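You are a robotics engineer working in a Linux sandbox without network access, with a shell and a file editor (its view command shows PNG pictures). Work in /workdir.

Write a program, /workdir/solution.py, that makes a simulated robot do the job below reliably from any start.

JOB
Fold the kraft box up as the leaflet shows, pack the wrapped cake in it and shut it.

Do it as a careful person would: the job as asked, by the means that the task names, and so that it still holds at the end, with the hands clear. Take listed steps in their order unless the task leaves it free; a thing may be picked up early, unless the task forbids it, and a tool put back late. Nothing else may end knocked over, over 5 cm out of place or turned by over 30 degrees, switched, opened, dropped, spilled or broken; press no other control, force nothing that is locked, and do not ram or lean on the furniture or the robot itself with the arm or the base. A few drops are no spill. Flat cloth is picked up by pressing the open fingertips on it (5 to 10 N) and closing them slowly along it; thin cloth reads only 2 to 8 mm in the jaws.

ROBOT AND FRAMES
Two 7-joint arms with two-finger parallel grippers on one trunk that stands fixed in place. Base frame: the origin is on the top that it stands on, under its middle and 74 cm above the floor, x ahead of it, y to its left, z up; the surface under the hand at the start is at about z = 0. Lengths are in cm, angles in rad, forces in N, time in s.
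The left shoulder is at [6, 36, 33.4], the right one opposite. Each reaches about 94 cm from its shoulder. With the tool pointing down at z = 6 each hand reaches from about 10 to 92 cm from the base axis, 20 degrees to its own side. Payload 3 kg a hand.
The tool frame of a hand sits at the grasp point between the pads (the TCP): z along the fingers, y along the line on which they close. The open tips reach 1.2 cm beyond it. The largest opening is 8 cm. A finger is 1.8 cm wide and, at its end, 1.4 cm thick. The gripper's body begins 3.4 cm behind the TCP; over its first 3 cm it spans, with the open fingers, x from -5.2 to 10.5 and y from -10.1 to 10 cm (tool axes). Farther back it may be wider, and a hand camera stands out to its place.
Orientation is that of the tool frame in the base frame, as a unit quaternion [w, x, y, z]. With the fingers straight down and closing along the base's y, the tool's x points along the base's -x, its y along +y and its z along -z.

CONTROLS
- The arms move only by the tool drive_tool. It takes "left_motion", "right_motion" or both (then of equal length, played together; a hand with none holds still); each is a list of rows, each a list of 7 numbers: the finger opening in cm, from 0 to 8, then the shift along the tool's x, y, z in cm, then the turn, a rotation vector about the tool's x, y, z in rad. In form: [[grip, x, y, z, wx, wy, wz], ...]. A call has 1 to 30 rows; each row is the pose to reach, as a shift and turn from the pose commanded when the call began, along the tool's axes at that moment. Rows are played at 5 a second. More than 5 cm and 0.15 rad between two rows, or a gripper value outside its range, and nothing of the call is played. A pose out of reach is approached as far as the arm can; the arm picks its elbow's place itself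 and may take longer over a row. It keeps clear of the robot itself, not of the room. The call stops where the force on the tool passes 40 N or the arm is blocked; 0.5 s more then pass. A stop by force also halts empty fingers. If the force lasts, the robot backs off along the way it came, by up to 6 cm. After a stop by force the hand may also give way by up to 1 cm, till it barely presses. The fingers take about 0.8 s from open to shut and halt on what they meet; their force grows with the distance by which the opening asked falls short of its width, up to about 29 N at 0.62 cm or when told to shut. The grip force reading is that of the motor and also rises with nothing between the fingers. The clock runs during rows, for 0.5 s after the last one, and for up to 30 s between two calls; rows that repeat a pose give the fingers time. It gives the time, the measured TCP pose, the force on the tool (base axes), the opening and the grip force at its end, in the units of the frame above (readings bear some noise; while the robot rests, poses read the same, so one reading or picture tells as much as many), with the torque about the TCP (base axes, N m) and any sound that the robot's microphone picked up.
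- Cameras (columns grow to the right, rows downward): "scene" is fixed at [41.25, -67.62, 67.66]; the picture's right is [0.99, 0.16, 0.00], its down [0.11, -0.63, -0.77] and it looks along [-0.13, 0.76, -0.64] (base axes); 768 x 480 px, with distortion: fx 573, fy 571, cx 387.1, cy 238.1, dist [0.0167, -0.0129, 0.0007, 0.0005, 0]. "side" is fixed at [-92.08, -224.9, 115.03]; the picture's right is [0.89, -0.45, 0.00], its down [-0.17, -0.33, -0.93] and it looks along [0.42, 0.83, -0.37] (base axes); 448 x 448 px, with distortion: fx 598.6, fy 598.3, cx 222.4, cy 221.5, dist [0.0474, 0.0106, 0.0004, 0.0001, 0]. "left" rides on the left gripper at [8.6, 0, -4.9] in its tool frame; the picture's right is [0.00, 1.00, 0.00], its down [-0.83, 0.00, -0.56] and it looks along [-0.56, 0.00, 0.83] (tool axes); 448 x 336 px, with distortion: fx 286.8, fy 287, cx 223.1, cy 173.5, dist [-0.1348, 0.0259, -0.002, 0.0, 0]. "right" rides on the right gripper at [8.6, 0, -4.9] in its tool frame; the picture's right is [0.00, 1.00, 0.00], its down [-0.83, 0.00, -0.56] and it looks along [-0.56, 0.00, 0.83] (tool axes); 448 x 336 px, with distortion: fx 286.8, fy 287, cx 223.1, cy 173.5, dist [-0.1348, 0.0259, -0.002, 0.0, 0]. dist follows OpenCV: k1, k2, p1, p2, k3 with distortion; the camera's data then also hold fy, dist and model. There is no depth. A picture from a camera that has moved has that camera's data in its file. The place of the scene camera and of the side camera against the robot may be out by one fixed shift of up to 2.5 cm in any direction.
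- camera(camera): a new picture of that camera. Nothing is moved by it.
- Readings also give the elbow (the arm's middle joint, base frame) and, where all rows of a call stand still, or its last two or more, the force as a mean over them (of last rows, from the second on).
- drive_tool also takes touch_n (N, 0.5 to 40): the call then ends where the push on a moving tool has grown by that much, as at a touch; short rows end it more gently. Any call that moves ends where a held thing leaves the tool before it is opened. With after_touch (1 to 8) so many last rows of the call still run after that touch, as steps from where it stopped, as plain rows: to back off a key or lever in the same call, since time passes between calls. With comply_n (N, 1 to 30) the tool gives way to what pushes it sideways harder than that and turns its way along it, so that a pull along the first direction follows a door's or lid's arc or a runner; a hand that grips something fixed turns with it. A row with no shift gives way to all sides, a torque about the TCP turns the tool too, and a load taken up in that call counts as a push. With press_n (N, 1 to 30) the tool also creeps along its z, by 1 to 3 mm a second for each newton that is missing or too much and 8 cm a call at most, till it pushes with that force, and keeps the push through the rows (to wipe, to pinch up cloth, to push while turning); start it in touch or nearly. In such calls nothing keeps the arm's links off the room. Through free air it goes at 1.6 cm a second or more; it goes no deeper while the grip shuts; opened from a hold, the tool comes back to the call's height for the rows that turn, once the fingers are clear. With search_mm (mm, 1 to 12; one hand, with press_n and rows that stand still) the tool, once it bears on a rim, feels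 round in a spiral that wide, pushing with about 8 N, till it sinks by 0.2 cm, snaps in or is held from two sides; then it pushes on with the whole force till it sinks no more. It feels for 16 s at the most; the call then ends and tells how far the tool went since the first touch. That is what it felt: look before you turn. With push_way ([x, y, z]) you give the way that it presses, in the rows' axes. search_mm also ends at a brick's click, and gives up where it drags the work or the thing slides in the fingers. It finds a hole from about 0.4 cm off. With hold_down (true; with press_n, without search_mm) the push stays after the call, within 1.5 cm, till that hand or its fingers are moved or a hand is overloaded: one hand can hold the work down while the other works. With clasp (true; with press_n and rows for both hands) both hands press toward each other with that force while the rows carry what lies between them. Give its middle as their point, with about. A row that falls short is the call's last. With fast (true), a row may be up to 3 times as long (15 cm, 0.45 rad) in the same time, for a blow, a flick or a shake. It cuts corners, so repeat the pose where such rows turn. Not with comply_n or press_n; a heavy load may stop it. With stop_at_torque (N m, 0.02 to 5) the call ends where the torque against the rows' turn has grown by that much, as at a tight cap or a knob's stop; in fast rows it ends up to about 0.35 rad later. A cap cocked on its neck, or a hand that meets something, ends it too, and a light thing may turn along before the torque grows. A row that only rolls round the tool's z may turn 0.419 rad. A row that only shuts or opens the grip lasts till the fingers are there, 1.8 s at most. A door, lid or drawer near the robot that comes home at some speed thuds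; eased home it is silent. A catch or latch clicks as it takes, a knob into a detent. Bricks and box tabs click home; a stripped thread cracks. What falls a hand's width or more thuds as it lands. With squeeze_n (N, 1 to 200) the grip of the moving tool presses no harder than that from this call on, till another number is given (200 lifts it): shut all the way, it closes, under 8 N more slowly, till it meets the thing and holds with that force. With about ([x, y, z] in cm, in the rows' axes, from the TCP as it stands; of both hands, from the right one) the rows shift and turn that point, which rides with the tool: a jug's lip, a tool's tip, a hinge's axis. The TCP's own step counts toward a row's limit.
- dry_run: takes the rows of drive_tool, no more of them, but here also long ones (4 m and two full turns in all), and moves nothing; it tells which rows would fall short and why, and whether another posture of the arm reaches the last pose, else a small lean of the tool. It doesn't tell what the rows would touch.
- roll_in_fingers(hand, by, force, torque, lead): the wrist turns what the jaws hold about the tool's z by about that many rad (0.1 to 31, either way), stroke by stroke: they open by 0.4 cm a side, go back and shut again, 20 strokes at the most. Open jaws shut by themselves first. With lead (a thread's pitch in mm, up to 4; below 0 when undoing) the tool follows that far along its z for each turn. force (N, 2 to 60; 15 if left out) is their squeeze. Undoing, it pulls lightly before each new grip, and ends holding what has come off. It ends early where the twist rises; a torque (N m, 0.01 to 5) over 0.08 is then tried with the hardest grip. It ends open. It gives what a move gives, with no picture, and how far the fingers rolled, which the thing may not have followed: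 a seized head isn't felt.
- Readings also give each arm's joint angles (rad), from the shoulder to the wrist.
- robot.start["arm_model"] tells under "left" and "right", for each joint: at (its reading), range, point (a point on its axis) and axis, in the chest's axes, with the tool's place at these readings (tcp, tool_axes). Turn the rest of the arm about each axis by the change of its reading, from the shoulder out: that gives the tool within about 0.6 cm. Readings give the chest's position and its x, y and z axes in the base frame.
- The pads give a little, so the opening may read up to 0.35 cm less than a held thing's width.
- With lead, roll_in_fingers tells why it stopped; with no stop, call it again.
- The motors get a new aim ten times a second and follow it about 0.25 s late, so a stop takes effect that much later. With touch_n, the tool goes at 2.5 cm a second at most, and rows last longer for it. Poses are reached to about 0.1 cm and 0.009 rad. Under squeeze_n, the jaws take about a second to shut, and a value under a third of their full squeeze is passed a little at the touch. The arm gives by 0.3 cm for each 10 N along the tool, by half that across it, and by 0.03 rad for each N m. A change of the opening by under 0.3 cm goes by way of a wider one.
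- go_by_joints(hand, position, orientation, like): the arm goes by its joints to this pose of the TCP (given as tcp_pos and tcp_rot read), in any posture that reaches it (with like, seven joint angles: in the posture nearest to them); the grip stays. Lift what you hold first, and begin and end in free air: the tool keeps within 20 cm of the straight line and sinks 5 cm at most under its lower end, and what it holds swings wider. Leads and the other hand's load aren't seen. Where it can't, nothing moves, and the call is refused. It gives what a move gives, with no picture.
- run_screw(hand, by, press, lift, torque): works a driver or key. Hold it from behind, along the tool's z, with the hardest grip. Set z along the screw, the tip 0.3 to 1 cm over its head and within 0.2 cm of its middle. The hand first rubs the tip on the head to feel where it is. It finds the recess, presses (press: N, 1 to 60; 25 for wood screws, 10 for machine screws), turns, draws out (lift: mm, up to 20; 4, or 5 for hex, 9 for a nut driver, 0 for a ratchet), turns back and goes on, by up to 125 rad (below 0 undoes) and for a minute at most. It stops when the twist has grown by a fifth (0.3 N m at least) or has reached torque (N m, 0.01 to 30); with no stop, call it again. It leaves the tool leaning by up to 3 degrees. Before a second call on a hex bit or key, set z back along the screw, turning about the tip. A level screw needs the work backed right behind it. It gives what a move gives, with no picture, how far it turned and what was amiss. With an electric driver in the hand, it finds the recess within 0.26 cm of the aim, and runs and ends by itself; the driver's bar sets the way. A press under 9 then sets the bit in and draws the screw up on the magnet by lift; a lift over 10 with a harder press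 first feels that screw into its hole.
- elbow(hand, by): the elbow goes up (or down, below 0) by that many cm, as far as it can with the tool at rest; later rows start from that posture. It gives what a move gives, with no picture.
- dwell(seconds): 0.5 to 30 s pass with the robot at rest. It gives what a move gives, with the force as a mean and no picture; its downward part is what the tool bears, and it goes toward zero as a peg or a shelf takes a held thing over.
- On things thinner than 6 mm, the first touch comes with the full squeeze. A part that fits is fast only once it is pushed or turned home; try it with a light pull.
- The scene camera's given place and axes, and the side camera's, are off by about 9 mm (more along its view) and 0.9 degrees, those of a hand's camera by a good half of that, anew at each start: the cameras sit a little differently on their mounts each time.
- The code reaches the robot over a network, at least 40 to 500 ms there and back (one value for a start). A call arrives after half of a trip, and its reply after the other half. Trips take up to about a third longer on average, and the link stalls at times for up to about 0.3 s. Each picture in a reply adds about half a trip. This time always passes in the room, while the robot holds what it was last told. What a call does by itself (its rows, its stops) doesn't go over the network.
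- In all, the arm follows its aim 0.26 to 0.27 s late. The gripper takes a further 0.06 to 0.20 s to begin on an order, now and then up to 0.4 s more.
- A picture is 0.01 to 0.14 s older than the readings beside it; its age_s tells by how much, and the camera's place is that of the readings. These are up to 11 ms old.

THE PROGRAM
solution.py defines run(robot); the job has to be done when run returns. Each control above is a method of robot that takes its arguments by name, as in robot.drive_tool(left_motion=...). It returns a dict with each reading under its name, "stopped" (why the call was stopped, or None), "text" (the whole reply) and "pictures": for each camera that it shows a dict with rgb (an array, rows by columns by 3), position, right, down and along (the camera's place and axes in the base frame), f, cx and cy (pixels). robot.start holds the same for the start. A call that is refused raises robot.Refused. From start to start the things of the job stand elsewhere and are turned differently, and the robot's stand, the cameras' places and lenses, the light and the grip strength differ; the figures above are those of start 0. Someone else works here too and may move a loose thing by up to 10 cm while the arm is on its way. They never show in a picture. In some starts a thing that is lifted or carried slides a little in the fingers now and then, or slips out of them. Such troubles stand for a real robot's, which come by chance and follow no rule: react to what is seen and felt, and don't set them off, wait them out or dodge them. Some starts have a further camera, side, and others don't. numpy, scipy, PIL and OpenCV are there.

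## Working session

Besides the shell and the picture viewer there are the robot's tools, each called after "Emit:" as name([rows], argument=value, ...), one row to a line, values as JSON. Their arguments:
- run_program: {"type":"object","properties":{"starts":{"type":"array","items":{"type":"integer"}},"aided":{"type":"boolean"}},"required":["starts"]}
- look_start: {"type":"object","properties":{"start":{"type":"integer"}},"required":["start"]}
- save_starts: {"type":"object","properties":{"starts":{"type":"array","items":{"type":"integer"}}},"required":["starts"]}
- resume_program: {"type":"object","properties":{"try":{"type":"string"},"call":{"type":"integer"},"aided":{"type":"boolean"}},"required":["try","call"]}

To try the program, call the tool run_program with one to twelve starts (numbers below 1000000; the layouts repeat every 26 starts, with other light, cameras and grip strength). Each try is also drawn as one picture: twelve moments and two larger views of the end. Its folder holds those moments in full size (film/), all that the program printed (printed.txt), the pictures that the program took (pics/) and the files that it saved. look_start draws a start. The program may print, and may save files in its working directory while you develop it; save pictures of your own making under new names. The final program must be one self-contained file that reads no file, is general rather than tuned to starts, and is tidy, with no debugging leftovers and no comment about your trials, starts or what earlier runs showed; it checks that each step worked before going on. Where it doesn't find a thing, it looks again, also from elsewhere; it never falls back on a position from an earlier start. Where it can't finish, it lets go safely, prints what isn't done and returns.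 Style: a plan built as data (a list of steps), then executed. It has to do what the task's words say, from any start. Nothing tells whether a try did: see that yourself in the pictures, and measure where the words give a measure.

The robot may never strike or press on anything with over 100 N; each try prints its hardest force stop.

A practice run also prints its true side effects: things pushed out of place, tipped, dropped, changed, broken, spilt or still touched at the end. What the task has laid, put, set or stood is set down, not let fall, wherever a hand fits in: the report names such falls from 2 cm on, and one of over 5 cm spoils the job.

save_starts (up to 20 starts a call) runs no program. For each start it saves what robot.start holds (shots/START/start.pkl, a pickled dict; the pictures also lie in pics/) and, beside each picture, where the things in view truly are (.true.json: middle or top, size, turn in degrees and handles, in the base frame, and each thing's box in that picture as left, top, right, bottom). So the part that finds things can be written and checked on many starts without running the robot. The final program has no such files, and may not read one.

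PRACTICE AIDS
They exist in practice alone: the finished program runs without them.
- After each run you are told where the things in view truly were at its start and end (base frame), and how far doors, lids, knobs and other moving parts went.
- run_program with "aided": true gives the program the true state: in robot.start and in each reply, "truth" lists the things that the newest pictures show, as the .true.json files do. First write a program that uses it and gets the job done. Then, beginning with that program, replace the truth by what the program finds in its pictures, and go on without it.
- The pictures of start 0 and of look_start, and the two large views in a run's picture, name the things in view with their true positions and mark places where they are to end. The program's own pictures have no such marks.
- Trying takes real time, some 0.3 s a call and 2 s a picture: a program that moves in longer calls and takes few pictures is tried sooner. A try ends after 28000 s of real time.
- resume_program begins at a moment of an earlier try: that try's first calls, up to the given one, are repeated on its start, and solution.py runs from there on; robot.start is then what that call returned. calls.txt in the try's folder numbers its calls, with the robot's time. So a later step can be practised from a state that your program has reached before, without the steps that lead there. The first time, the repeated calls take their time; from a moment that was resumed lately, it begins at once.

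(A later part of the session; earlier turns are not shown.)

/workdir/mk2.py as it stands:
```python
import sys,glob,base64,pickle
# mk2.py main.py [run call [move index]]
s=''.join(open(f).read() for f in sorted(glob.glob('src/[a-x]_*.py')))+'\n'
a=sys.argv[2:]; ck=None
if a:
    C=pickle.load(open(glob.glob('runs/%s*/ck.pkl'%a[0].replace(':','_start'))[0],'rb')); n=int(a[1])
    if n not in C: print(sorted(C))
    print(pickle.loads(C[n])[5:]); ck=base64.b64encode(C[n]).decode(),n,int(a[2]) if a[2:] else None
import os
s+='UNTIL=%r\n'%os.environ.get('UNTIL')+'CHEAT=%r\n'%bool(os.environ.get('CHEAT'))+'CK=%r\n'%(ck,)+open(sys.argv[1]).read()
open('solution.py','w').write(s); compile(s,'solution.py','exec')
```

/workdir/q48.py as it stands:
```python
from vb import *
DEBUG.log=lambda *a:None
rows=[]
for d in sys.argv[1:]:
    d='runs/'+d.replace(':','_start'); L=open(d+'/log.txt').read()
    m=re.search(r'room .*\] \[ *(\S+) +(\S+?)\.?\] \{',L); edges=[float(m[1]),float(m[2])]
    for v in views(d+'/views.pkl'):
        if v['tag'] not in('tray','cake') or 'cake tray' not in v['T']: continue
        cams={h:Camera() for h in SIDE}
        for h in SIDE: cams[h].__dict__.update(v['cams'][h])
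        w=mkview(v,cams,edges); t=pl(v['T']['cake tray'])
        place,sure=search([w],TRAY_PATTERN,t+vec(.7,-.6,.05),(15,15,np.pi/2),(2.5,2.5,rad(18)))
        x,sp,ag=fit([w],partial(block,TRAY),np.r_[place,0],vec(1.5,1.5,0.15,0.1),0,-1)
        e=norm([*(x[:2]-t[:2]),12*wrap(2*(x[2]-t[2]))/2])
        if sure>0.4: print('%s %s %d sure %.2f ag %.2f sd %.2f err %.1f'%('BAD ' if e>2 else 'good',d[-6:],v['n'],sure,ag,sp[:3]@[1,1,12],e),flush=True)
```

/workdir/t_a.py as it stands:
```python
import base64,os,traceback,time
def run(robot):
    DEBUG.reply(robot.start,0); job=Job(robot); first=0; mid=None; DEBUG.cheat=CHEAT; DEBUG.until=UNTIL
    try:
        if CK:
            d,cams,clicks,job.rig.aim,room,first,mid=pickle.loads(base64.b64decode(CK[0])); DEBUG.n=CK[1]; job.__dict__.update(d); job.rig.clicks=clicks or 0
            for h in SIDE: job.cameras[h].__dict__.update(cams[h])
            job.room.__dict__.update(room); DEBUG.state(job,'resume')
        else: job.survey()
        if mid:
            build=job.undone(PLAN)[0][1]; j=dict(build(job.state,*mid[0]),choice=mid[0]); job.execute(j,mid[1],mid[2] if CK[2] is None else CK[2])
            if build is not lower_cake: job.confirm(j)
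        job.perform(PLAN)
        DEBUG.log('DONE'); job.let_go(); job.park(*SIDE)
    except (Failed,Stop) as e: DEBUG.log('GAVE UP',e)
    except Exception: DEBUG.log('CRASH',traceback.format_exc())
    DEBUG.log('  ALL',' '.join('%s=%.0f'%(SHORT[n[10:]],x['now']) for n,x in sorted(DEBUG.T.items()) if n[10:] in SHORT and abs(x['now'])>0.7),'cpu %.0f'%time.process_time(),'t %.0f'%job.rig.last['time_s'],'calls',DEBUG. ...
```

```bash
cd /workdir && timeout 500 python3 q48.py 072:106 072:111 072:126 072:120 072:115 072:108 | sort | awk '{print}' | cut -c1-70 | awk 'NR<=12 || NR%4==0' ; python3 mk2.py t_a.py
```

```text
BAD  art120 559 sure 0.48 ag 0.55 sd 3.43 err 4.1
good art106 116 sure 0.74 ag 0.75 sd 0.24 err 0.4
good art106 172 sure 0.73 ag 0.75 sd 0.24 err 0.4
good art106 208 sure 0.78 ag 0.88 sd 0.17 err 0.2
good art106 231 sure 0.74 ag 0.75 sd 0.24 err 0.4
good art106 254 sure 0.75 ag 0.79 sd 0.23 err 0.3
good art106 287 sure 0.80 ag 0.89 sd 0.17 err 0.2
good art106 332 sure 0.59 ag 0.93 sd 0.28 err 0.2
good art106 372 sure 0.47 ag 0.45 sd 0.40 err 0.4
good art106 439 sure 0.78 ag 0.89 sd 0.17 err 0.2
good art106 450 sure 0.77 ag 0.85 sd 0.14 err 0.2
good art106 455 sure 0.78 ag 0.84 sd 0.14 err 0.2
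good art106 480 sure 0.83 ag 0.91 sd 0.64 err 0.4
good art106 492 sure 0.83 ag 0.84 sd 0.25 err 0.3
good art106 512 sure 0.90 ag 0.86 sd 0.23 err 0.3
good art106 524 sure 0.80 ag 0.92 sd 0.18 err 0.2
good art106 542 sure 0.90 ag 0.88 sd 0.23 err 0.3
good art106 554 sure 0.80 ag 0.92 sd 0.18 err 0.2
good art106 572 sure 0.90 ag 0.89 sd 0.23 err 0.3
good art106 584 sure 0.81 ag 0.91 sd 0.18 err 0.2
good art106 602 sure 0.90 ag 0.90 sd 0.23 err 0.3
good art106 614 sure 0.81 ag 0.93 sd 0.18 err 0.2
good art106 622 sure 0.77 ag 0.92 sd 0.25 err 0.3
good art106 642 sure 0.90 ag 0.89 sd 0.23 err 0.3
good art106 652 sure 0.78 ag 0.94 sd 0.25 err 0.3
good art106 672 sure 0.90 ag 0.89 sd 0.23 err 0.3
good art106 682 sure 0.78 ag 0.93 sd 0.25 err 0.3
good art108 239 sure 0.77 ag 0.76 sd 0.25 err 0.3
good art108 386 sure 0.79 ag 0.88 sd 0.18 err 0.2
good art108 505 sure 0.86 ag 0.88 sd 0.23 err 0.2
good art111 104 sure 0.82 ag 0.86 sd 0.25 err 0.1
good art111 264 sure 0.68 ag 0.88 sd 0.16 err 0.1
good art111 516 sure 0.54 ag 0.51 sd 0.32 err 0.3
good art111 746 sure 0.52 ag 0.65 sd 0.38 err 0.4
good art115 216 sure 0.84 ag 0.87 sd 0.19 err 0.1
good art115 338 sure 0.72 ag 0.75 sd 0.21 err 0.1
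good art115 510 sure 0.58 ag 0.60 sd 0.76 err 0.4
good art115 621 sure 0.84 ag 0.87 sd 0.20 err 0.1
good art120 257 sure 0.80 ag 0.84 sd 0.18 err 0.1
good art120 411 sure 0.70 ag 0.88 sd 0.18 err 0.1
good art120 536 sure 0.64 ag 0.47 sd 0.52 err 0.6
good art120 597 sure 0.63 ag 0.56 sd 0.43 err 0.3
good art120 96 sure 0.60 ag 0.64 sd 0.33 err 0.3
good art126 60 sure 0.68 ag 0.88 sd 0.16 err 0.0
```

Emit:
run_program(starts=[130,132,134,137,140,141,142,146,147,150,152,155], aided=true)

```text
start 130: the program ran to its end; ended at 1332 s after 626 calls; force stops 0; side effects: none; picture: runs/073_start130/film.png
truly, at the start (base frame, cm): kraft box middle [13.4, 13.0, 0.1], turned -93.0 degrees; wrapped cake middle [21.4, -25.2, 2.7], turned 12.0 degrees; kraft box inside top [13.8, 13.0, 0.2], turned -93.0 degrees; box leaflet middle [60.4, 10.8, 13.3], turned -88.0 degrees; kraft box left lid wing middle [33.2, 22.5, 0.1], turned to 0.0 degrees (shut 90.0, open 0.0); kraft box tuck flap middle [41.9, 11.6, 0.1], turned to -0.0 degrees (shut 90.0, open 0.0); kraft box right lid wing middle [32.2, 1.5, 0.1], turned to 0.0 degrees (shut 90.0, open 0.0)
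truly, at the end (base frame, cm): kraft box middle [31.8, 13.7, 0.1], turned -153.0 degrees; wrapped cake middle [31.6, 14.6, 2.5], turned -65.0 degrees; kraft box inside top [32.0, 13.3, 0.2], turned -153.0 degrees; yellow t-shirt middle [30.0, -59.3, 1.1]; kraft box left wall top middle [39.3, 17.5, 7.3], turned to 86.8 degrees (shut 90.0, open 0.0); red t-shirt middle [9.0, -59.3, 1.1]; kraft box front wall middle [29.0, 19.2, 3.7], turned to 89.1 degrees (shut 90.0, open 0.0); cake tray middle [21.4, -25.2, 0.6], turned 12.0 degrees; kraft box tuck flap middle [29.2, 18.8, 3.6], turned to 84.5 degrees (shut 90.0, open 0.0); kraft box left outer wall middle [39.5, 17.6, 3.7], turned to 89.6 degrees (shut 90.0, open 0.0)
truly, parts that move: kraft box left lid wing turns from 90 (shut) to 0 (open) degrees: 0 at the start, -26.9 to 161.7 on the way, 93.4 at the end; kraft box tuck flap turns from 90 (shut) to 0 (open) degrees: -0 at the start, -0 to 111.6 on the way, 84.5 at the end; kraft box right lid wing turns from 90 (shut) to 0 (open) degrees: 0 at the start, -22.1 to 159.9 on the way, 92.5 at the end; kraft box left inner wall turns from 90 (shut) to 0 (open) degrees: 0 at the start, 0 to 107.6 on the way, 92.6 at the end; kraft box left back ear turns from 90 (shut) to 0 (open) degrees: 0 at the start, -6.4 to 138 on the way, 89.5 at the end; kraft box left wall top turns from 90 (shut) to 0 (open) degrees: 0 at the start, 0 to 93.6 on the way, 86.8 at the end; kraft box lid turns from 90 (shut) to 0 (open) degrees: -0 at the start, -139.8 to 94.9 on the way, 94.9 at the end; kraft box back wall turns from 90 (shut) to 0 (open) degrees: -0 at the start, -0.1 to 143.1 on the way, 87.1 at the end

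start 132: the program ran to its end; ended at 1873 s after 854 calls; force stops 0; side effects: none; picture: runs/073_start132/film.png
truly, at the start (base frame, cm): kraft box middle [11.3, -17.8, 0.1], turned 115.0 degrees; wrapped cake middle [11.5, 18.1, 2.7], turned 95.0 degrees; kraft box inside top [10.9, -18.0, 0.2], turned 115.0 degrees; kraft box left inner wall middle [19.5, -35.9, 0.1], turned to 0.0 degrees (shut 90.0, open 0.0); kraft box left wall top middle [17.9, -32.4, 0.1], turned to 0.0 degrees (shut 90.0, open 0.0); kraft box left outer wall middle [16.3, -28.9, 0.1], turned to -0.0 degrees (shut 90.0, open 0.0); kraft box left front ear middle [24.5, -24.0, 0.1], turned to -0.0 degrees (shut 90.0, open 0.0)
truly, at the end (base frame, cm): kraft box middle [22.3, -3.1, 0.1], turned -83.0 degrees; wrapped cake middle [22.1, -3.2, 2.5], turned -173.0 degrees; kraft box inside top [22.7, -3.0, 0.2], turned -83.0 degrees; kraft box tuck flap middle [38.0, -1.2, 16.1], turned to 83.3 degrees (shut 90.0, open 0.0); kraft box left lid wing middle [31.9, 5.8, 12.6], turned to 91.8 degrees (shut 90.0, open 0.0); kraft box lid middle [34.0, -1.6, 10.2], turned to -57.0 degrees (shut 90.0, open 0.0); kraft box right lid wing middle [33.7, -9.3, 12.6], turned to 93.4 degrees (shut 90.0, open 0.0); kraft box left wall top middle [21.3, 5.2, 7.3], turned to 88.2 degrees (shut 90.0, open 0.0); kraft box right wall top middle [23.3, -11.4, 7.3], turned to 86.6 degrees (shut 90.0, open 0.0); kraft box left back ear middle [24.9, 5.7, 3.7], turned to 89.5 degrees (shut 90.0, open 0.0); kraft box back wall middle [28.6, -2.3, 3.7], turned to 86.0 degrees (shut 90.0, open 0.0); kraft box left inner wall middle [21.3, 5.0, 3.8], turned to 91.2 degrees (shut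 90.0, open 0.0); kraft box left outer wall middle [21.2, 5.5, 3.7], turned to 89.6 degrees (shut 90.0, open 0.0); kraft box left front ear middle [17.9, 4.8, 3.6], turned to 89.6 degrees (shut 90.0, open 0.0); kraft box front wall middle [16.2, -3.8, 3.7], turned to 89.5 degrees (shut 90.0, open 0.0); kraft box right back ear middle [26.9, -10.9, 3.7], turned to 89.5 degrees (shut 90.0, open 0.0)
truly, parts that move: kraft box left inner wall turns from 90 (shut) to 0 (open) degrees: 0 at the start, 0 to 107.4 on the way, 91.2 at the end; kraft box left wall top turns from 90 (shut) to 0 (open) degrees: 0 at the start, 0 to 96.2 on the way, 88.2 at the end; kraft box left outer wall turns from 90 (shut) to 0 (open) degrees: -0 at the start, -0.4 to 90.3 on the way, 89.6 at the end; kraft box left front ear turns from 90 (shut) to 0 (open) degrees: -0 at the start, -43.4 to 138.5 on the way, 89.6 at the end; kraft box right front ear turns from 90 (shut) to 0 (open) degrees: -0 at the start, -43.4 to 139.8 on the way, 89.6 at the end; kraft box right wall top turns from 90 (shut) to 0 (open) degrees: 0 at the start, -0.7 to 91.5 on the way, 86.6 at the end; kraft box right outer wall turns from 90 (shut) to 0 (open) degrees: 0 at the start, -2.6 to 90.4 on the way, 89.6 at the end; kraft box front wall turns from 90 (shut) to 0 (open) degrees: 0 at the start, 0 to 156.5 on the way, 89.5 at the end

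start 134: the program ran to its end; ended at 1695 s after 709 calls; force stops 3, the hardest at 44 N; side effects: none; picture: runs/073_start134/film.png
truly, at the start (base frame, cm): kraft box middle [13.6, -17.1, 0.1], turned 62.0 degrees; wrapped cake middle [6.4, 18.5, 2.7], turned 79.0 degrees; kraft box inside top [13.3, -16.9, 0.2], turned 62.0 degrees; kraft box left front ear middle [16.7, -31.4, 0.1], turned to -0.0 degrees (shut 90.0, open 0.0); kraft box front wall middle [22.1, -21.7, 0.1], turned to 0.0 degrees (shut 90.0, open 0.0); kraft box right front ear middle [27.3, -11.9, 0.1], turned to -0.0 degrees (shut 90.0, open 0.0); kraft box left outer wall middle [7.8, -27.8, 0.1], turned to -0.0 degrees (shut 90.0, open 0.0)
truly, at the end (base frame, cm): kraft box middle [15.1, -13.5, 0.1], turned -77.0 degrees; wrapped cake middle [14.1, -12.8, 2.5], turned 23.0 degrees; kraft box inside top [15.5, -13.4, 0.2], turned -77.0 degrees; kraft box tuck flap middle [19.1, -12.6, 20.8], turned to 67.3 degrees (shut 90.0, open 0.0); kraft box lid middle [21.4, -12.1, 13.3], turned to -6.4 degrees (shut 90.0, open 0.0); kraft box left lid wing middle [17.1, -5.3, 13.6], turned to 93.4 degrees (shut 90.0, open 0.0); kraft box right lid wing middle [20.5, -20.1, 13.6], turned to 93.6 degrees (shut 90.0, open 0.0); kraft box left wall top middle [13.2, -5.4, 7.3], turned to 86.4 degrees (shut 90.0, open 0.0); kraft box back wall middle [21.0, -12.2, 3.7], turned to 91.1 degrees (shut 90.0, open 0.0); kraft box left back ear middle [16.4, -4.6, 3.5], turned to 89.6 degrees (shut 90.0, open 0.0); kraft box left outer wall middle [13.2, -5.1, 3.7], turned to 89.6 degrees (shut 90.0, open 0.0); kraft box right back ear middle [20.1, -20.9, 3.5], turned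 to 89.6 degrees (shut 90.0, open 0.0); kraft box left front ear middle [9.8, -6.2, 3.7], turned to 89.5 degrees (shut 90.0, open 0.0); kraft box right inner wall middle [16.9, -21.4, 3.8], turned to 92.7 degrees (shut 90.0, open 0.0); kraft box right outer wall middle [17.0, -21.9, 3.7], turned to 89.6 degrees (shut 90.0, open 0.0); kraft box front wall middle [8.9, -14.9, 3.6], turned to 86.8 degrees (shut 90.0, open 0.0)
truly, parts that move: kraft box left front ear turns from 90 (shut) to 0 (open) degrees: -0 at the start, -21 to 139.4 on the way, 89.5 at the end; kraft box front wall turns from 90 (shut) to 0 (open) degrees: 0 at the start, 0 to 150 on the way, 86.8 at the end; kraft box right front ear turns from 90 (shut) to 0 (open) degrees: -0 at the start, -21 to 139.3 on the way, 89.5 at the end; kraft box left outer wall turns from 90 (shut) to 0 (open) degrees: -0 at the start, -1.2 to 90.8 on the way, 89.6 at the end; kraft box right inner wall turns from 90 (shut) to 0 (open) degrees: 0 at the start, 0 to 107.4 on the way, 92.7 at the end; kraft box right wall top turns from 90 (shut) to 0 (open) degrees: 0 at the start, 0 to 90.2 on the way, 86.8 at the end; kraft box right outer wall turns from 90 (shut) to 0 (open) degrees: 0 at the start, -0.6 to 90.4 on the way, 89.6 at the end; kraft box right back ear turns from 90 (shut) to 0 (open) degrees: 0 at the start, -6 to 136.3 on the way, 89.6 at the end

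start 137: the program ran to its end; ended at 1550 s after 738 calls; force stops 0; side effects: none; picture: runs/073_start137/film.png
truly, at the start (base frame, cm): kraft box middle [10.7, -17.4, 0.1], turned 100.0 degrees; wrapped cake middle [19.2, 17.6, 2.7], turned -173.0 degrees; kraft box inside top [10.3, -17.5, 0.2], turned 100.0 degrees; kraft box left inner wall middle [14.1, -36.9, 0.1], turned to 0.0 degrees (shut 90.0, open 0.0)
truly, at the end (base frame, cm): kraft box middle [20.5, -5.8, 0.1], turned -48.0 degrees; wrapped cake middle [19.8, -6.1, 2.5], turned -139.0 degrees; kraft box inside top [20.8, -5.6, 0.2], turned -48.0 degrees; red t-shirt middle [16.0, 54.3, 1.1]
truly, parts that move: kraft box left inner wall turns from 90 (shut) to 0 (open) degrees: 0 at the start, -0.6 to 107.5 on the way, 92.4 at the end; kraft box left front ear turns from 90 (shut) to 0 (open) degrees: -0 at the start, -18.5 to 139 on the way, 89.5 at the end; kraft box left wall top turns from 90 (shut) to 0 (open) degrees: 0 at the start, -0.8 to 90.3 on the way, 87 at the end; kraft box left outer wall turns from 90 (shut) to 0 (open) degrees: -0 at the start, -3 to 90.3 on the way, 89.6 at the end; kraft box right front ear turns from 90 (shut) to 0 (open) degrees: -0 at the start, -53.6 to 138.7 on the way, 89.5 at the end; kraft box front wall turns from 90 (shut) to 0 (open) degrees: 0 at the start, 0 to 149.7 on the way, 89.1 at the end; kraft box right wall top turns from 90 (shut) to 0 (open) degrees: 0 at the start, 0 to 88.1 on the way, 86.7 at the end; kraft box right inner wall turns from 90 (shut) to 0 (open) degrees: 0 at the start, 0 to 110 on the way, 92.7 at the end

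start 140: the program ran to its end; ended at 1372 s after 636 calls; force stops 0; side effects: none; picture: runs/073_start140/film.png
truly, at the start (base frame, cm): kraft box middle [9.9, -14.8, 0.1], turned 87.0 degrees; wrapped cake middle [0.3, 20.0, 2.7], turned -116.0 degrees; kraft box inside top [9.5, -14.7, 0.2], turned 87.0 degrees; kraft box left front ear middle [18.9, -26.3, 0.1], turned to -0.0 degrees (shut 90.0, open 0.0); kraft box left inner wall middle [9.0, -34.6, 0.1], turned to 0.0 degrees (shut 90.0, open 0.0); kraft box left wall top middle [9.1, -30.8, 0.1], turned to 0.0 degrees (shut 90.0, open 0.0); kraft box left outer wall middle [9.3, -27.0, 0.1], turned to -0.0 degrees (shut 90.0, open 0.0)
truly, at the end (base frame, cm): kraft box middle [16.8, -8.1, 0.1], turned -144.0 degrees; wrapped cake middle [2.0, 18.9, 3.1], turned -145.0 degrees; kraft box inside top [17.0, -8.4, 0.2], turned -144.0 degrees; cake tray middle [0.2, 20.5, 0.6], turned -114.0 degrees; kraft box front wall middle [13.0, -2.9, 3.6], turned to 84.3 degrees (shut 90.0, open 0.0); kraft box left front ear middle [21.4, -0.2, 3.8], turned to 89.5 degrees (shut 90.0, open 0.0); kraft box right front ear middle [7.8, -10.0, 3.8], turned to 89.5 degrees (shut 90.0, open 0.0); kraft box left inner wall middle [23.4, -3.3, 3.8], turned to 92.4 degrees (shut 90.0, open 0.0); kraft box left outer wall middle [23.8, -3.0, 3.7], turned to 89.6 degrees (shut 90.0, open 0.0); kraft box right wall top middle [10.0, -13.0, 7.3], turned to 87.1 degrees (shut 90.0, open 0.0); kraft box right inner wall middle [10.3, -12.8, 3.8], turned to 92.3 degrees (shut 90.0, open 0.0); kraft box right outer wall middle [9.8, -13.1, 3.7], turned to 89.6 degrees (shut 90.0, open 0.0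); kraft box left back ear middle [25.7, -6.2, 3.8], turned to 89.5 degrees (shut 90.0, open 0.0); kraft box back wall middle [20.6, -13.3, 3.7], turned to 84.5 degrees (shut 90.0, open 0.0); kraft box tuck flap middle [28.9, -24.8, 9.9], turned to 54.8 degrees (shut 90.0, open 0.0); kraft box lid middle [24.3, -18.4, 7.2], turned to -84.8 degrees (shut 90.0, open 0.0)
truly, parts that move: kraft box left front ear turns from 90 (shut) to 0 (open) degrees: -0 at the start, -27.9 to 139 on the way, 89.5 at the end; kraft box left inner wall turns from 90 (shut) to 0 (open) degrees: 0 at the start, -0.1 to 110.8 on the way, 92.4 at the end; kraft box left wall top turns from 90 (shut) to 0 (open) degrees: 0 at the start, -0.1 to 89.8 on the way, 87 at the end; kraft box left outer wall turns from 90 (shut) to 0 (open) degrees: -0 at the start, -0.1 to 90.3 on the way, 89.6 at the end; kraft box right front ear turns from 90 (shut) to 0 (open) degrees: -0 at the start, -27.9 to 140.3 on the way, 89.5 at the end; kraft box right wall top turns from 90 (shut) to 0 (open) degrees: 0 at the start, 0 to 88 on the way, 87.1 at the end; kraft box right inner wall turns from 90 (shut) to 0 (open) degrees: 0 at the start, 0 to 108.9 on the way, 92.3 at the end; kraft box right outer wall turns from 90 (shut) to 0 (open) degrees: 0 at the start, -3.8 to 90.6 on the way, 89.6 at the end

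start 141: the program ran to its end; ended at 1322 s after 606 calls; force stops 0; side effects: none; picture: runs/073_start141/film.png
truly, at the start (base frame, cm): kraft box middle [8.7, -18.4, 0.1], turned 98.0 degrees; wrapped cake middle [13.9, 19.2, 2.7], turned -124.0 degrees; kraft box inside top [8.3, -18.4, 0.2], turned 98.0 degrees
truly, at the end (base frame, cm): kraft box middle [21.8, -5.6, 0.1], turned -105.0 degrees; wrapped cake middle [21.6, -5.4, 2.5], turned 165.0 degrees; kraft box inside top [22.1, -5.7, 0.2], turned -105.0 degrees
truly, parts that move: kraft box left inner wall turns from 90 (shut) to 0 (open) degrees: 0 at the start, -0.1 to 108.6 on the way, 92.2 at the end; kraft box left front ear turns from 90 (shut) to 0 (open) degrees: -0 at the start, -35 to 138.9 on the way, 89.5 at the end; kraft box left wall top turns from 90 (shut) to 0 (open) degrees: 0 at the start, -0.1 to 92.7 on the way, 87.2 at the end; kraft box right front ear turns from 90 (shut) to 0 (open) degrees: -0 at the start, -35 to 139 on the way, 89.5 at the end; kraft box right inner wall turns from 90 (shut) to 0 (open) degrees: 0 at the start, 0 to 107.7 on the way, 90.9 at the end; kraft box right wall top turns from 90 (shut) to 0 (open) degrees: 0 at the start, 0 to 97.7 on the way, 88.5 at the end; kraft box right outer wall turns from 90 (shut) to 0 (open) degrees: 0 at the start, -1.4 to 90.3 on the way, 89.6 at the end; kraft box front wall turns from 90 (shut) to 0 (open) degrees: 0 at the start, 0 to 154.6 on the way, 89.1 at the end

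start 142: the program ran to its end; ended at 1391 s after 609 calls; force stops 0; side effects: none; picture: runs/073_start142/film.png
truly, at the start (base frame, cm): kraft box middle [12.6, 15.0, 0.1], turned 104.0 degrees; wrapped cake middle [18.3, 59.0, 2.7], turned -164.0 degrees; kraft box inside top [12.2, 14.9, 0.2], turned 104.0 degrees; yellow t-shirt middle [0.0, 89.3, 1.1]; red t-shirt middle [21.0, 89.3, 1.1]; kraft box left front ear middle [24.5, 6.6, 0.1], turned to -0.0 degrees (shut 90.0, open 0.0); cake tray middle [18.3, 59.0, 0.6], turned -164.0 degrees; kraft box front wall middle [22.0, 17.4, 0.1], turned to 0.0 degrees (shut 90.0, open 0.0)
truly, at the end (base frame, cm): kraft box middle [24.8, 6.5, 0.1], turned -47.0 degrees; wrapped cake middle [24.0, 6.4, 2.5], turned -138.0 degrees; kraft box inside top [25.1, 6.8, 0.2], turned -47.0 degrees; cake tray middle [18.3, 59.0, 0.6], turned -164.0 degrees
truly, parts that move: kraft box left front ear turns from 90 (shut) to 0 (open) degrees: -0 at the start, -27.6 to 140.4 on the way, 89.6 at the end; kraft box front wall turns from 90 (shut) to 0 (open) degrees: 0 at the start, 0 to 152.5 on the way, 89.6 at the end; kraft box right front ear turns from 90 (shut) to 0 (open) degrees: -0 at the start, -27.6 to 139.5 on the way, 89.6 at the end; kraft box left inner wall turns from 90 (shut) to 0 (open) degrees: 0 at the start, 0 to 109.4 on the way, 92.1 at the end; kraft box right outer wall turns from 90 (shut) to 0 (open) degrees: 0 at the start, -0.2 to 90.3 on the way, 89.6 at the end; kraft box right wall top turns from 90 (shut) to 0 (open) degrees: 0 at the start, -0.1 to 88.9 on the way, 86.9 at the end; kraft box right inner wall turns from 90 (shut) to 0 (open) degrees: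 0 at the start, -0.1 to 107.9 on the way, 92.6 at the end; kraft box left outer wall turns from 90 (shut) to 0 (open) degrees: -0 at the start, -0.3 to 90.3 on the way, 89.6 at the end

start 146: the program ran to its end; ended at 1276 s after 609 calls; force stops 0; side effects: none; picture: runs/073_start146/film.png
truly, at the start (base frame, cm): kraft box middle [12.8, 15.9, 0.1], turned -79.0 degrees; wrapped cake middle [20.6, -29.4, 2.7], turned 15.0 degrees; kraft box inside top [13.2, 15.9, 0.2], turned -79.0 degrees; box leaflet middle [56.9, 21.3, 13.3], turned -80.0 degrees; kraft box tuck flap middle [40.8, 21.5, 0.1], turned to -0.0 degrees (shut 90.0, open 0.0); kraft box left lid wing middle [29.8, 30.0, 0.1], turned to 0.0 degrees (shut 90.0, open 0.0); kraft box lid middle [31.7, 19.6, 0.1], turned to -0.0 degrees (shut 90.0, open 0.0)
truly, at the end (base frame, cm): kraft box middle [27.4, -7.8, 0.1], turned -19.0 degrees; wrapped cake middle [27.6, -8.0, 2.5], turned -108.0 degrees; kraft box inside top [27.5, -7.4, 0.2], turned -19.0 degrees; yellow t-shirt middle [30.0, -59.3, 1.1]; cake tray middle [20.5, -29.4, 0.6], turned 15.0 degrees; red t-shirt middle [9.0, -59.3, 1.1]
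truly, parts that move: kraft box tuck flap turns from 90 (shut) to 0 (open) degrees: -0 at the start, -0 to 110.1 on the way, 83.3 at the end; kraft box left lid wing turns from 90 (shut) to 0 (open) degrees: 0 at the start, -57.2 to 161 on the way, 92.7 at the end; kraft box lid turns from 90 (shut) to 0 (open) degrees: -0 at the start, -139.4 to 96 on the way, 96 at the end; kraft box left back ear turns from 90 (shut) to 0 (open) degrees: 0 at the start, -4.5 to 134.7 on the way, 89.5 at the end; kraft box left inner wall turns from 90 (shut) to 0 (open) degrees: 0 at the start, 0 to 109.8 on the way, 91.6 at the end; kraft box back wall turns from 90 (shut) to 0 (open) degrees: -0 at the start, -0.1 to 141.5 on the way, 86 at the end; kraft box right lid wing turns from 90 (shut) to 0 (open) degrees: 0 at the start, -14.6 to 159.3 on the way, 92 at the end; kraft box left wall top turns from 90 (shut) to 0 (open) degrees: 0 at the start, 0 to 92.7 on the way, 87.8 at the end

start 147: the program ran to its end; ended at 1464 s after 649 calls; force stops 0; side effects: none; picture: runs/073_start147/film.png
truly, at the start (base frame, cm): kraft box middle [7.9, -18.2, 0.1], turned 51.0 degrees; wrapped cake middle [20.0, 21.1, 2.7], turned 172.0 degrees; kraft box inside top [7.6, -18.0, 0.2], turned 51.0 degrees; kraft box front wall middle [15.5, -24.3, 0.1], turned to 0.0 degrees (shut 90.0, open 0.0); kraft box right inner wall middle [20.3, -2.8, 0.1], turned to 0.0 degrees (shut 90.0, open 0.0); kraft box right front ear middle [22.3, -15.6, 0.1], turned to -0.0 degrees (shut 90.0, open 0.0); kraft box right wall top middle [17.9, -5.7, 0.1], turned to 0.0 degrees (shut 90.0, open 0.0)
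truly, at the end (base frame, cm): kraft box middle [21.5, -7.0, 0.1], turned -41.0 degrees; wrapped cake middle [20.8, -7.0, 2.5], turned -132.0 degrees; kraft box inside top [21.8, -6.7, 0.2], turned -41.0 degrees; red t-shirt middle [16.0, 54.3, 1.1]
truly, parts that move: kraft box front wall turns from 90 (shut) to 0 (open) degrees: 0 at the start, -0.1 to 150.6 on the way, 88.7 at the end; kraft box right inner wall turns from 90 (shut) to 0 (open) degrees: 0 at the start, -0.1 to 107.4 on the way, 91.7 at the end; kraft box right front ear turns from 90 (shut) to 0 (open) degrees: -0 at the start, -23 to 140.2 on the way, 89.5 at the end; kraft box right wall top turns from 90 (shut) to 0 (open) degrees: 0 at the start, 0 to 89 on the way, 87.8 at the end; kraft box right outer wall turns from 90 (shut) to 0 (open) degrees: 0 at the start, -0.7 to 90.6 on the way, 89.6 at the end; kraft box right back ear turns from 90 (shut) to 0 (open) degrees: 0 at the start, -6.3 to 131.8 on the way, 89.5 at the end; kraft box right lid wing turns from 90 (shut) to 0 (open) degrees: 0 at the start, -19.9 to 159.8 on the way, 92.6 at the end; kraft box back wall turns from 90 (shut) to 0 (open) degrees: -0 at the start, -0.4 to 142.8 on the way, 84.6 at the end

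start 150: the program ran to its end; ended at 1431 s after 604 calls; force stops 0; side effects: none; picture: runs/073_start150/film.png
truly, at the start (base frame, cm): kraft box middle [19.0, 20.9, 0.1], turned 101.0 degrees; wrapped cake middle [12.1, 62.0, 2.7], turned 121.0 degrees; kraft box inside top [18.6, 20.8, 0.2], turned 101.0 degrees; yellow t-shirt middle [0.0, 89.3, 1.1]; cake tray middle [12.1, 62.0, 0.6], turned 121.0 degrees; red t-shirt middle [21.0, 89.3, 1.1]; kraft box left front ear middle [30.5, 11.9, 0.1], turned to -0.0 degrees (shut 90.0, open 0.0); kraft box front wall middle [28.4, 22.8, 0.1], turned to 0.0 degrees (shut 90.0, open 0.0); kraft box left inner wall middle [22.8, 1.4, 0.1], turned to 0.0 degrees (shut 90.0, open 0.0); kraft box left wall top middle [22.1, 5.2, 0.1], turned to 0.0 degrees (shut 90.0, open 0.0); kraft box left outer wall middle [21.3, 8.9, 0.1], turned to -0.0 degrees (shut 90.0, open 0.0)
truly, at the end (base frame, cm): kraft box middle [27.0, 8.5, 0.1], turned -124.0 degrees; wrapped cake middle [26.7, 9.2, 2.5], turned 148.0 degrees; kraft box inside top [27.3, 8.3, 0.2], turned -124.0 degrees; cake tray middle [12.1, 62.0, 0.6], turned 121.0 degrees; kraft box left wall top middle [31.7, 15.5, 7.3], turned to 88.3 degrees (shut 90.0, open 0.0); kraft box left front ear middle [28.9, 17.3, 3.5], turned to 89.6 degrees (shut 90.0, open 0.0)
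truly, parts that move: kraft box left front ear turns from 90 (shut) to 0 (open) degrees: -0 at the start, -27.5 to 140.9 on the way, 89.6 at the end; kraft box front wall turns from 90 (shut) to 0 (open) degrees: 0 at the start, 0 to 152.5 on the way, 89.7 at the end; kraft box left inner wall turns from 90 (shut) to 0 (open) degrees: 0 at the start, 0 to 105.8 on the way, 91.1 at the end; kraft box left wall top turns from 90 (shut) to 0 (open) degrees: 0 at the start, 0 to 99 on the way, 88.3 at the end; kraft box left outer wall turns from 90 (shut) to 0 (open) degrees: -0 at the start, -2.7 to 90.3 on the way, 89.6 at the end; kraft box right front ear turns from 90 (shut) to 0 (open) degrees: -0 at the start, -27.5 to 139.8 on the way, 89.6 at the end; kraft box right inner wall turns from 90 (shut) to 0 (open) degrees: 0 at the start, -0.1 to 109.6 on the way, 92.4 at the end; kraft box right wall top turns from 90 (shut) to 0 (open) degrees: 0 at the start, -0.1 to 90 on the way, 87 at the end

start 152: the program ran to its end; ended at 1269 s after 582 calls; force stops 0; side effects: none; picture: runs/073_start152/film.png
truly, at the start (base frame, cm): kraft box middle [10.7, 18.4, 0.1], turned 100.0 degrees; wrapped cake middle [15.7, 58.2, 2.7], turned -150.0 degrees; kraft box inside top [10.3, 18.3, 0.2], turned 100.0 degrees; red t-shirt middle [16.0, 94.3, 1.1]; yellow t-shirt middle [-5.0, 94.3, 1.1]; cake tray middle [15.7, 58.2, 0.6], turned -150.0 degrees; kraft box left front ear middle [22.0, 9.1, 0.1], turned to -0.0 degrees (shut 90.0, open 0.0); kraft box front wall middle [20.2, 20.0, 0.1], turned to 0.0 degrees (shut 90.0, open 0.0); kraft box left wall top middle [13.5, 2.6, 0.1], turned to 0.0 degrees (shut 90.0, open 0.0)
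truly, at the end (base frame, cm): kraft box middle [23.6, 4.7, 0.1], turned -74.0 degrees; wrapped cake middle [23.2, 4.2, 2.5], turned 16.0 degrees; kraft box inside top [24.0, 4.9, 0.2], turned -74.0 degrees; cake tray middle [15.7, 58.2, 0.6], turned -150.0 degrees
truly, parts that move: kraft box left front ear turns from 90 (shut) to 0 (open) degrees: -0 at the start, -22.8 to 139.2 on the way, 89.5 at the end; kraft box front wall turns from 90 (shut) to 0 (open) degrees: 0 at the start, 0 to 150.5 on the way, 89.4 at the end; kraft box left wall top turns from 90 (shut) to 0 (open) degrees: 0 at the start, 0 to 91.9 on the way, 88.5 at the end; kraft box right front ear turns from 90 (shut) to 0 (open) degrees: -0 at the start, -22.8 to 139.6 on the way, 89.5 at the end; kraft box right inner wall turns from 90 (shut) to 0 (open) degrees: 0 at the start, 0 to 108.8 on the way, 92 at the end; kraft box right outer wall turns from 90 (shut) to 0 (open) degrees: 0 at the start, -0.3 to 90.6 on the way, 89.6 at the end; kraft box left inner wall turns from 90 (shut) to 0 (open) degrees: 0 at the start, -0.1 to 108.3 on the way, 90.9 at the end; kraft box left outer wall turns from 90 (shut) to 0 (open) degrees: -0 at the start, -0.1 to 90.3 on the way, 89.6 at the end

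start 155: the program ran to its end; ended at 1394 s after 597 calls; force stops 0; side effects: none; picture: runs/073_start155/film.png
truly, at the start (base frame, cm): kraft box middle [14.1, 18.3, 0.1], turned 113.0 degrees; wrapped cake middle [12.8, 64.7, 2.7], turned 161.0 degrees; kraft box inside top [13.7, 18.2, 0.2], turned 113.0 degrees; cake tray middle [12.8, 64.7, 0.6], turned 161.0 degrees; red t-shirt middle [16.0, 94.3, 1.1]; yellow t-shirt middle [-5.0, 94.3, 1.1]; kraft box left front ear middle [27.1, 11.8, 0.1], turned to -0.0 degrees (shut 90.0, open 0.0)
truly, at the end (base frame, cm): kraft box middle [22.0, 1.3, 0.1], turned -56.0 degrees; wrapped cake middle [21.7, 1.4, 2.5], turned -145.0 degrees; kraft box inside top [22.3, 1.5, 0.2], turned -56.0 degrees; cake tray middle [12.8, 64.7, 0.6], turned 161.0 degrees
truly, parts that move: kraft box left front ear turns from 90 (shut) to 0 (open) degrees: -0 at the start, -22.8 to 140.4 on the way, 89.5 at the end; kraft box right front ear turns from 90 (shut) to 0 (open) degrees: -0 at the start, -22.8 to 138.5 on the way, 89.5 at the end; kraft box left inner wall turns from 90 (shut) to 0 (open) degrees: 0 at the start, -0.1 to 107.7 on the way, 92.7 at the end; kraft box left wall top turns from 90 (shut) to 0 (open) degrees: 0 at the start, 0 to 92.5 on the way, 86.7 at the end; kraft box left outer wall turns from 90 (shut) to 0 (open) degrees: -0 at the start, -0.1 to 90.4 on the way, 89.6 at the end; kraft box left back ear turns from 90 (shut) to 0 (open) degrees: 0 at the start, -5.4 to 136.3 on the way, 89.5 at the end; kraft box left lid wing turns from 90 (shut) to 0 (open) degrees: 0 at the start, -18 to 161.3 on the way, 93.3 at the end; kraft box front wall turns from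 90 (shut) to 0 (open) degrees: 0 at the start, 0 to 150.6 on the way, 89.2 at the end
```

```bash
cd /workdir; cat sm.py; python3 sm.py 073 1 | sed -E 's/CK ([0-9]+) ([a-z_]+) \{[^>]*\}/CK \1 \2/' | cut -c1-200
```

```text
import sys,glob,re,os
# sm.py [run] : failures per start, with the lines before
n=sys.argv[1] if sys.argv[1:] else sorted(os.listdir('runs'))[-1][:3]; ctx=int(sys.argv[2]) if sys.argv[2:] else 1
for d in sorted(glob.glob('runs/%s_*'%n)):
    L=[re.sub(r' q3 .*| +(?= )|np.float64|np.int64','',l.rstrip()) for l in open(d+'/log.txt')]; step=''; print('##',d[9:],len(L),'lines')
    for i,l in enumerate(L):
        if l.startswith('CK'): step=l
        if l.startswith(('FAILED','GAVE','CRASH','DONE','EXCUSED')):
            print(' ',i+1,step,'>',l[:150])
            if l.startswith('CRASH'): print('     ',*L[-5:-1],sep='\n      ')
            elif l.startswith(('FAILED','GAVE UP ')) and l!='GAVE UP':
                for k in L[max(0,i-ctx):i]:
                    if not k.startswith('FAILED'): print('       ',k[:190])
        elif '!!' in l and re.search('leant|struck|knock|thud|touch(ed|es)|moved by|Someone',l): print(' ',i+1,step,l[:150])
## start130 496 lines
  494 CK 578 shut_lid > DONE
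## start132 716 lines
  106 CK 126 lift_flap > FAILED the fold has not taken
         fits find 2.40/0.62 *2.55/0.79 2.55/0.79 2.40/0.62 2.55/0.79 2.55/0.79 sd 0.24 err [-0.09 0.21 -0.17]
  173 CK 204 raise_walls > FAILED the flap is not between the fingers
        241 go l [-3.4 -8. 12.4] F [ 1. 1. -1.] g=0.00 | B=17 F=90 lbe=1 lfe=-9 lw=1 rfe=-9 T=71 box [ 0. -3.9 1. ] t17 t=518
  582 CK 684 shut_lid > FAILED the fold has not taken
         fits find 1.95/0.42 2.18/0.71 *2.72/0.85 1.51/0.39 0.54/0.25 1.34/0.30 sd 0.31 err [ 0.1 0.13 -0.22] T-7 rw+6 L+20 B-7
  614 CK 731 shut_lid > FAILED the fold has not taken
         fits find 2.54/0.73 3.02/0.95 *3.03/0.96 2.10/0.57 1.23/0.44 2.50/0.75 sd 0.18 err [ 0.25 -0.02 0.26]
  639 CK 769 shut_lid > FAILED the fold has not taken
         fits find 2.51/0.70 3.04/0.96 *3.04/0.96 2.13/0.56 1.33/0.44 2.48/0.74 sd 0.18 err [ 0.16 -0.02 -0.02]
  664 CK 791 shut_lid > FAILED the fold has not taken
         fits find 2.21/0.62 *2.77/0.96 2.66/0.88 1.39/0.43 1.14/0.38 2.16/0.63 sd 0.20 err [-0.03 0.13 -0.24]
  689 CK 813 shut_lid > FAILED the fold has not taken
         fits find 2.53/0.72 *3.03/0.95 3.02/0.95 2.15/0.57 1.43/0.45 2.51/0.77 sd 0.18 err [ 0.15 -0.01 0.31]
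  714 CK 834 shut_lid > FAILED the fold has not taken
         fits find 2.18/0.59 *2.78/0.96 2.78/0.96 1.38/0.42 1.15/0.38 2.11/0.58 sd 0.20 err [-0.03 0.05 0.07]
  715 CK 834 shut_lid > GAVE UP
## start134 599 lines
  499 CK 603 shut_lid > FAILED the fold has not taken
         fits find 2.78/0.79 -0.40/0.39 -0.51/0.41 2.82/0.72 *3.91/0.95 3.01/0.78 sd 0.16 err [-0. 0.04 -0.47] L+7
  526 CK 632 shut_lid > FAILED the fold has not taken
         fits find 2.69/0.81 3.61/0.98 -0.67/0.38 2.87/0.75 *3.61/0.98 2.77/0.80 sd 0.14 err [-0.03 0.06 -0.27]
  552 CK 655 shut_lid > FAILED the fold has not taken
         fits find 2.73/0.83 2.91/0.79 -0.80/0.35 2.89/0.78 *3.52/0.98 2.17/0.36 sd 0.14 err [-0.08 0.07 -0.2 ]
  581 CK 678 shut_lid > FAILED the fold has not taken
         fits find 2.43/0.55 3.02/0.59 -0.43/0.38 *3.57/0.93 3.09/0.66 2.56/0.58 sd 0.21 err [-0.03 0.07 0.03]
  585 CK 703 shut_lid > FAILED there is no place with room for it
        CK 703 shut_lid {'front': 86, 'tuck': 67, ('front ear', 1): 90, ('front ear', -1): 90, 'back': 91, 'lid': -7, ('back ear', 1): 90, ('back ear', -1): 90, ('outer', -1): 90, ('top', -1): 90, (
  589 CK 705 shut_lid > FAILED there is no place with room for it
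        CK 705 shut_lid {'front': 86, 'tuck': 67, ('front ear', 1): 90, ('front ear', -1): 90, 'back': 91, 'lid': -7, ('back ear', 1): 90, ('back ear', -1): 90, ('outer', -1): 90, ('top', -1): 90, (
  593 CK 707 shut_lid > FAILED there is no place with room for it
        CK 707 shut_lid {'front': 86, 'tuck': 67, ('front ear', 1): 90, ('front ear', -1): 90, 'back': 91, 'lid': -7, ('back ear', 1): 90, ('back ear', -1): 90, ('outer', -1): 90, ('top', -1): 90, (
  597 CK 709 shut_lid > FAILED there is no place with room for it
        CK 709 shut_lid {'front': 86, 'tuck': 67, ('front ear', 1): 90, ('front ear', -1): 90, 'back': 91, 'lid': -7, ('back ear', 1): 90, ('back ear', -1): 90, ('outer', -1): 90, ('top', -1): 90, (
  598 CK 709 shut_lid > GAVE UP
## start137 568 lines
  224 CK 266 turn_ear > FAILED the box is not as it was seen
         BENT {('front ear', 1): -45} 0.05 0.19
  251 CK 313 turn_ear > FAILED the box is not as it was seen
         BENT {('front ear', 1): -45} 0.08 0.15
  566 CK 690 shut_lid > DONE
## start140 549 lines
  262 CK 301 turn_ear > FAILED the box is not as it was seen
         fits find *3.83/0.65 3.82/0.65 sd 0.25 err [-0.1 0.1 -0.3]
  416 CK 496 lower_cake > FAILED there is no clear way for an arm
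        519 square l [ -4.1 -28.6 4.6] F [-0. 1. 1.] g=5.68 | B=84 F=84 lbe=90 lfe=90 li=92 lo=90 lt=87 rfe=90 ri=92 ro=90 rt=87 T=55 box [-0. 0. -0.] t0 t=1077
  441 CK 529 lower_cake > FAILED there is no clear way for an arm
        549 square l [ -3.2 -29. 4.5] F [ 1. 2. -0.] g=5.90 | B=84 F=84 lbe=90 lfe=90 li=92 lo=90 lt=87 rfe=90 ri=92 ro=90 rt=87 T=55 box [-0.2 0.2 -0. ] t0 t=1149
  467 CK 561 lower_cake > FAILED the cake is not between the fingers
         ?? arms 29.9 21/32 | l body 1.7 #11 at [ 1. 7. 15.] q [ 1.74 -0.04 -0.26 2.96 0.43 0.81 -2.97] | r body 19.8 #30 at [-12. -28. 60.] q [-0.43 -0.89 0. 2.75 -0. 1.28 -0.44]
  487 CK 580 lower_cake > FAILED the cake is not where it was seen
         cake 0.33 [ 0.17 -0.35 0.24]
  507 CK 593 lower_cake > FAILED the cake is not where it was seen
         cake 0.30 [ 0.26 -0.47 0.6 ]
  527 CK 607 lower_cake > FAILED the cake is not where it was seen
         cake 0.33 [ 0.31 -0.43 -0.21]
  547 CK 623 lower_cake > FAILED the cake is not where it was seen
         cake 0.29 [ 0.22 -0.53 0.64]
  548 CK 623 lower_cake > GAVE UP
## start141 485 lines
  483 CK 558 shut_lid > DONE
## start142 476 lines
  474 CK 566 shut_lid > DONE
## start146 489 lines
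  487 CK 565 shut_lid > DONE
## start147 506 lines
  504 CK 618 shut_lid > DONE
## start150 457 lines
  455 CK 556 shut_lid > DONE
## start152 464 lines
  462 CK 540 shut_lid > DONE
## start155 465 lines
  463 CK 552 shut_lid > DONE
```

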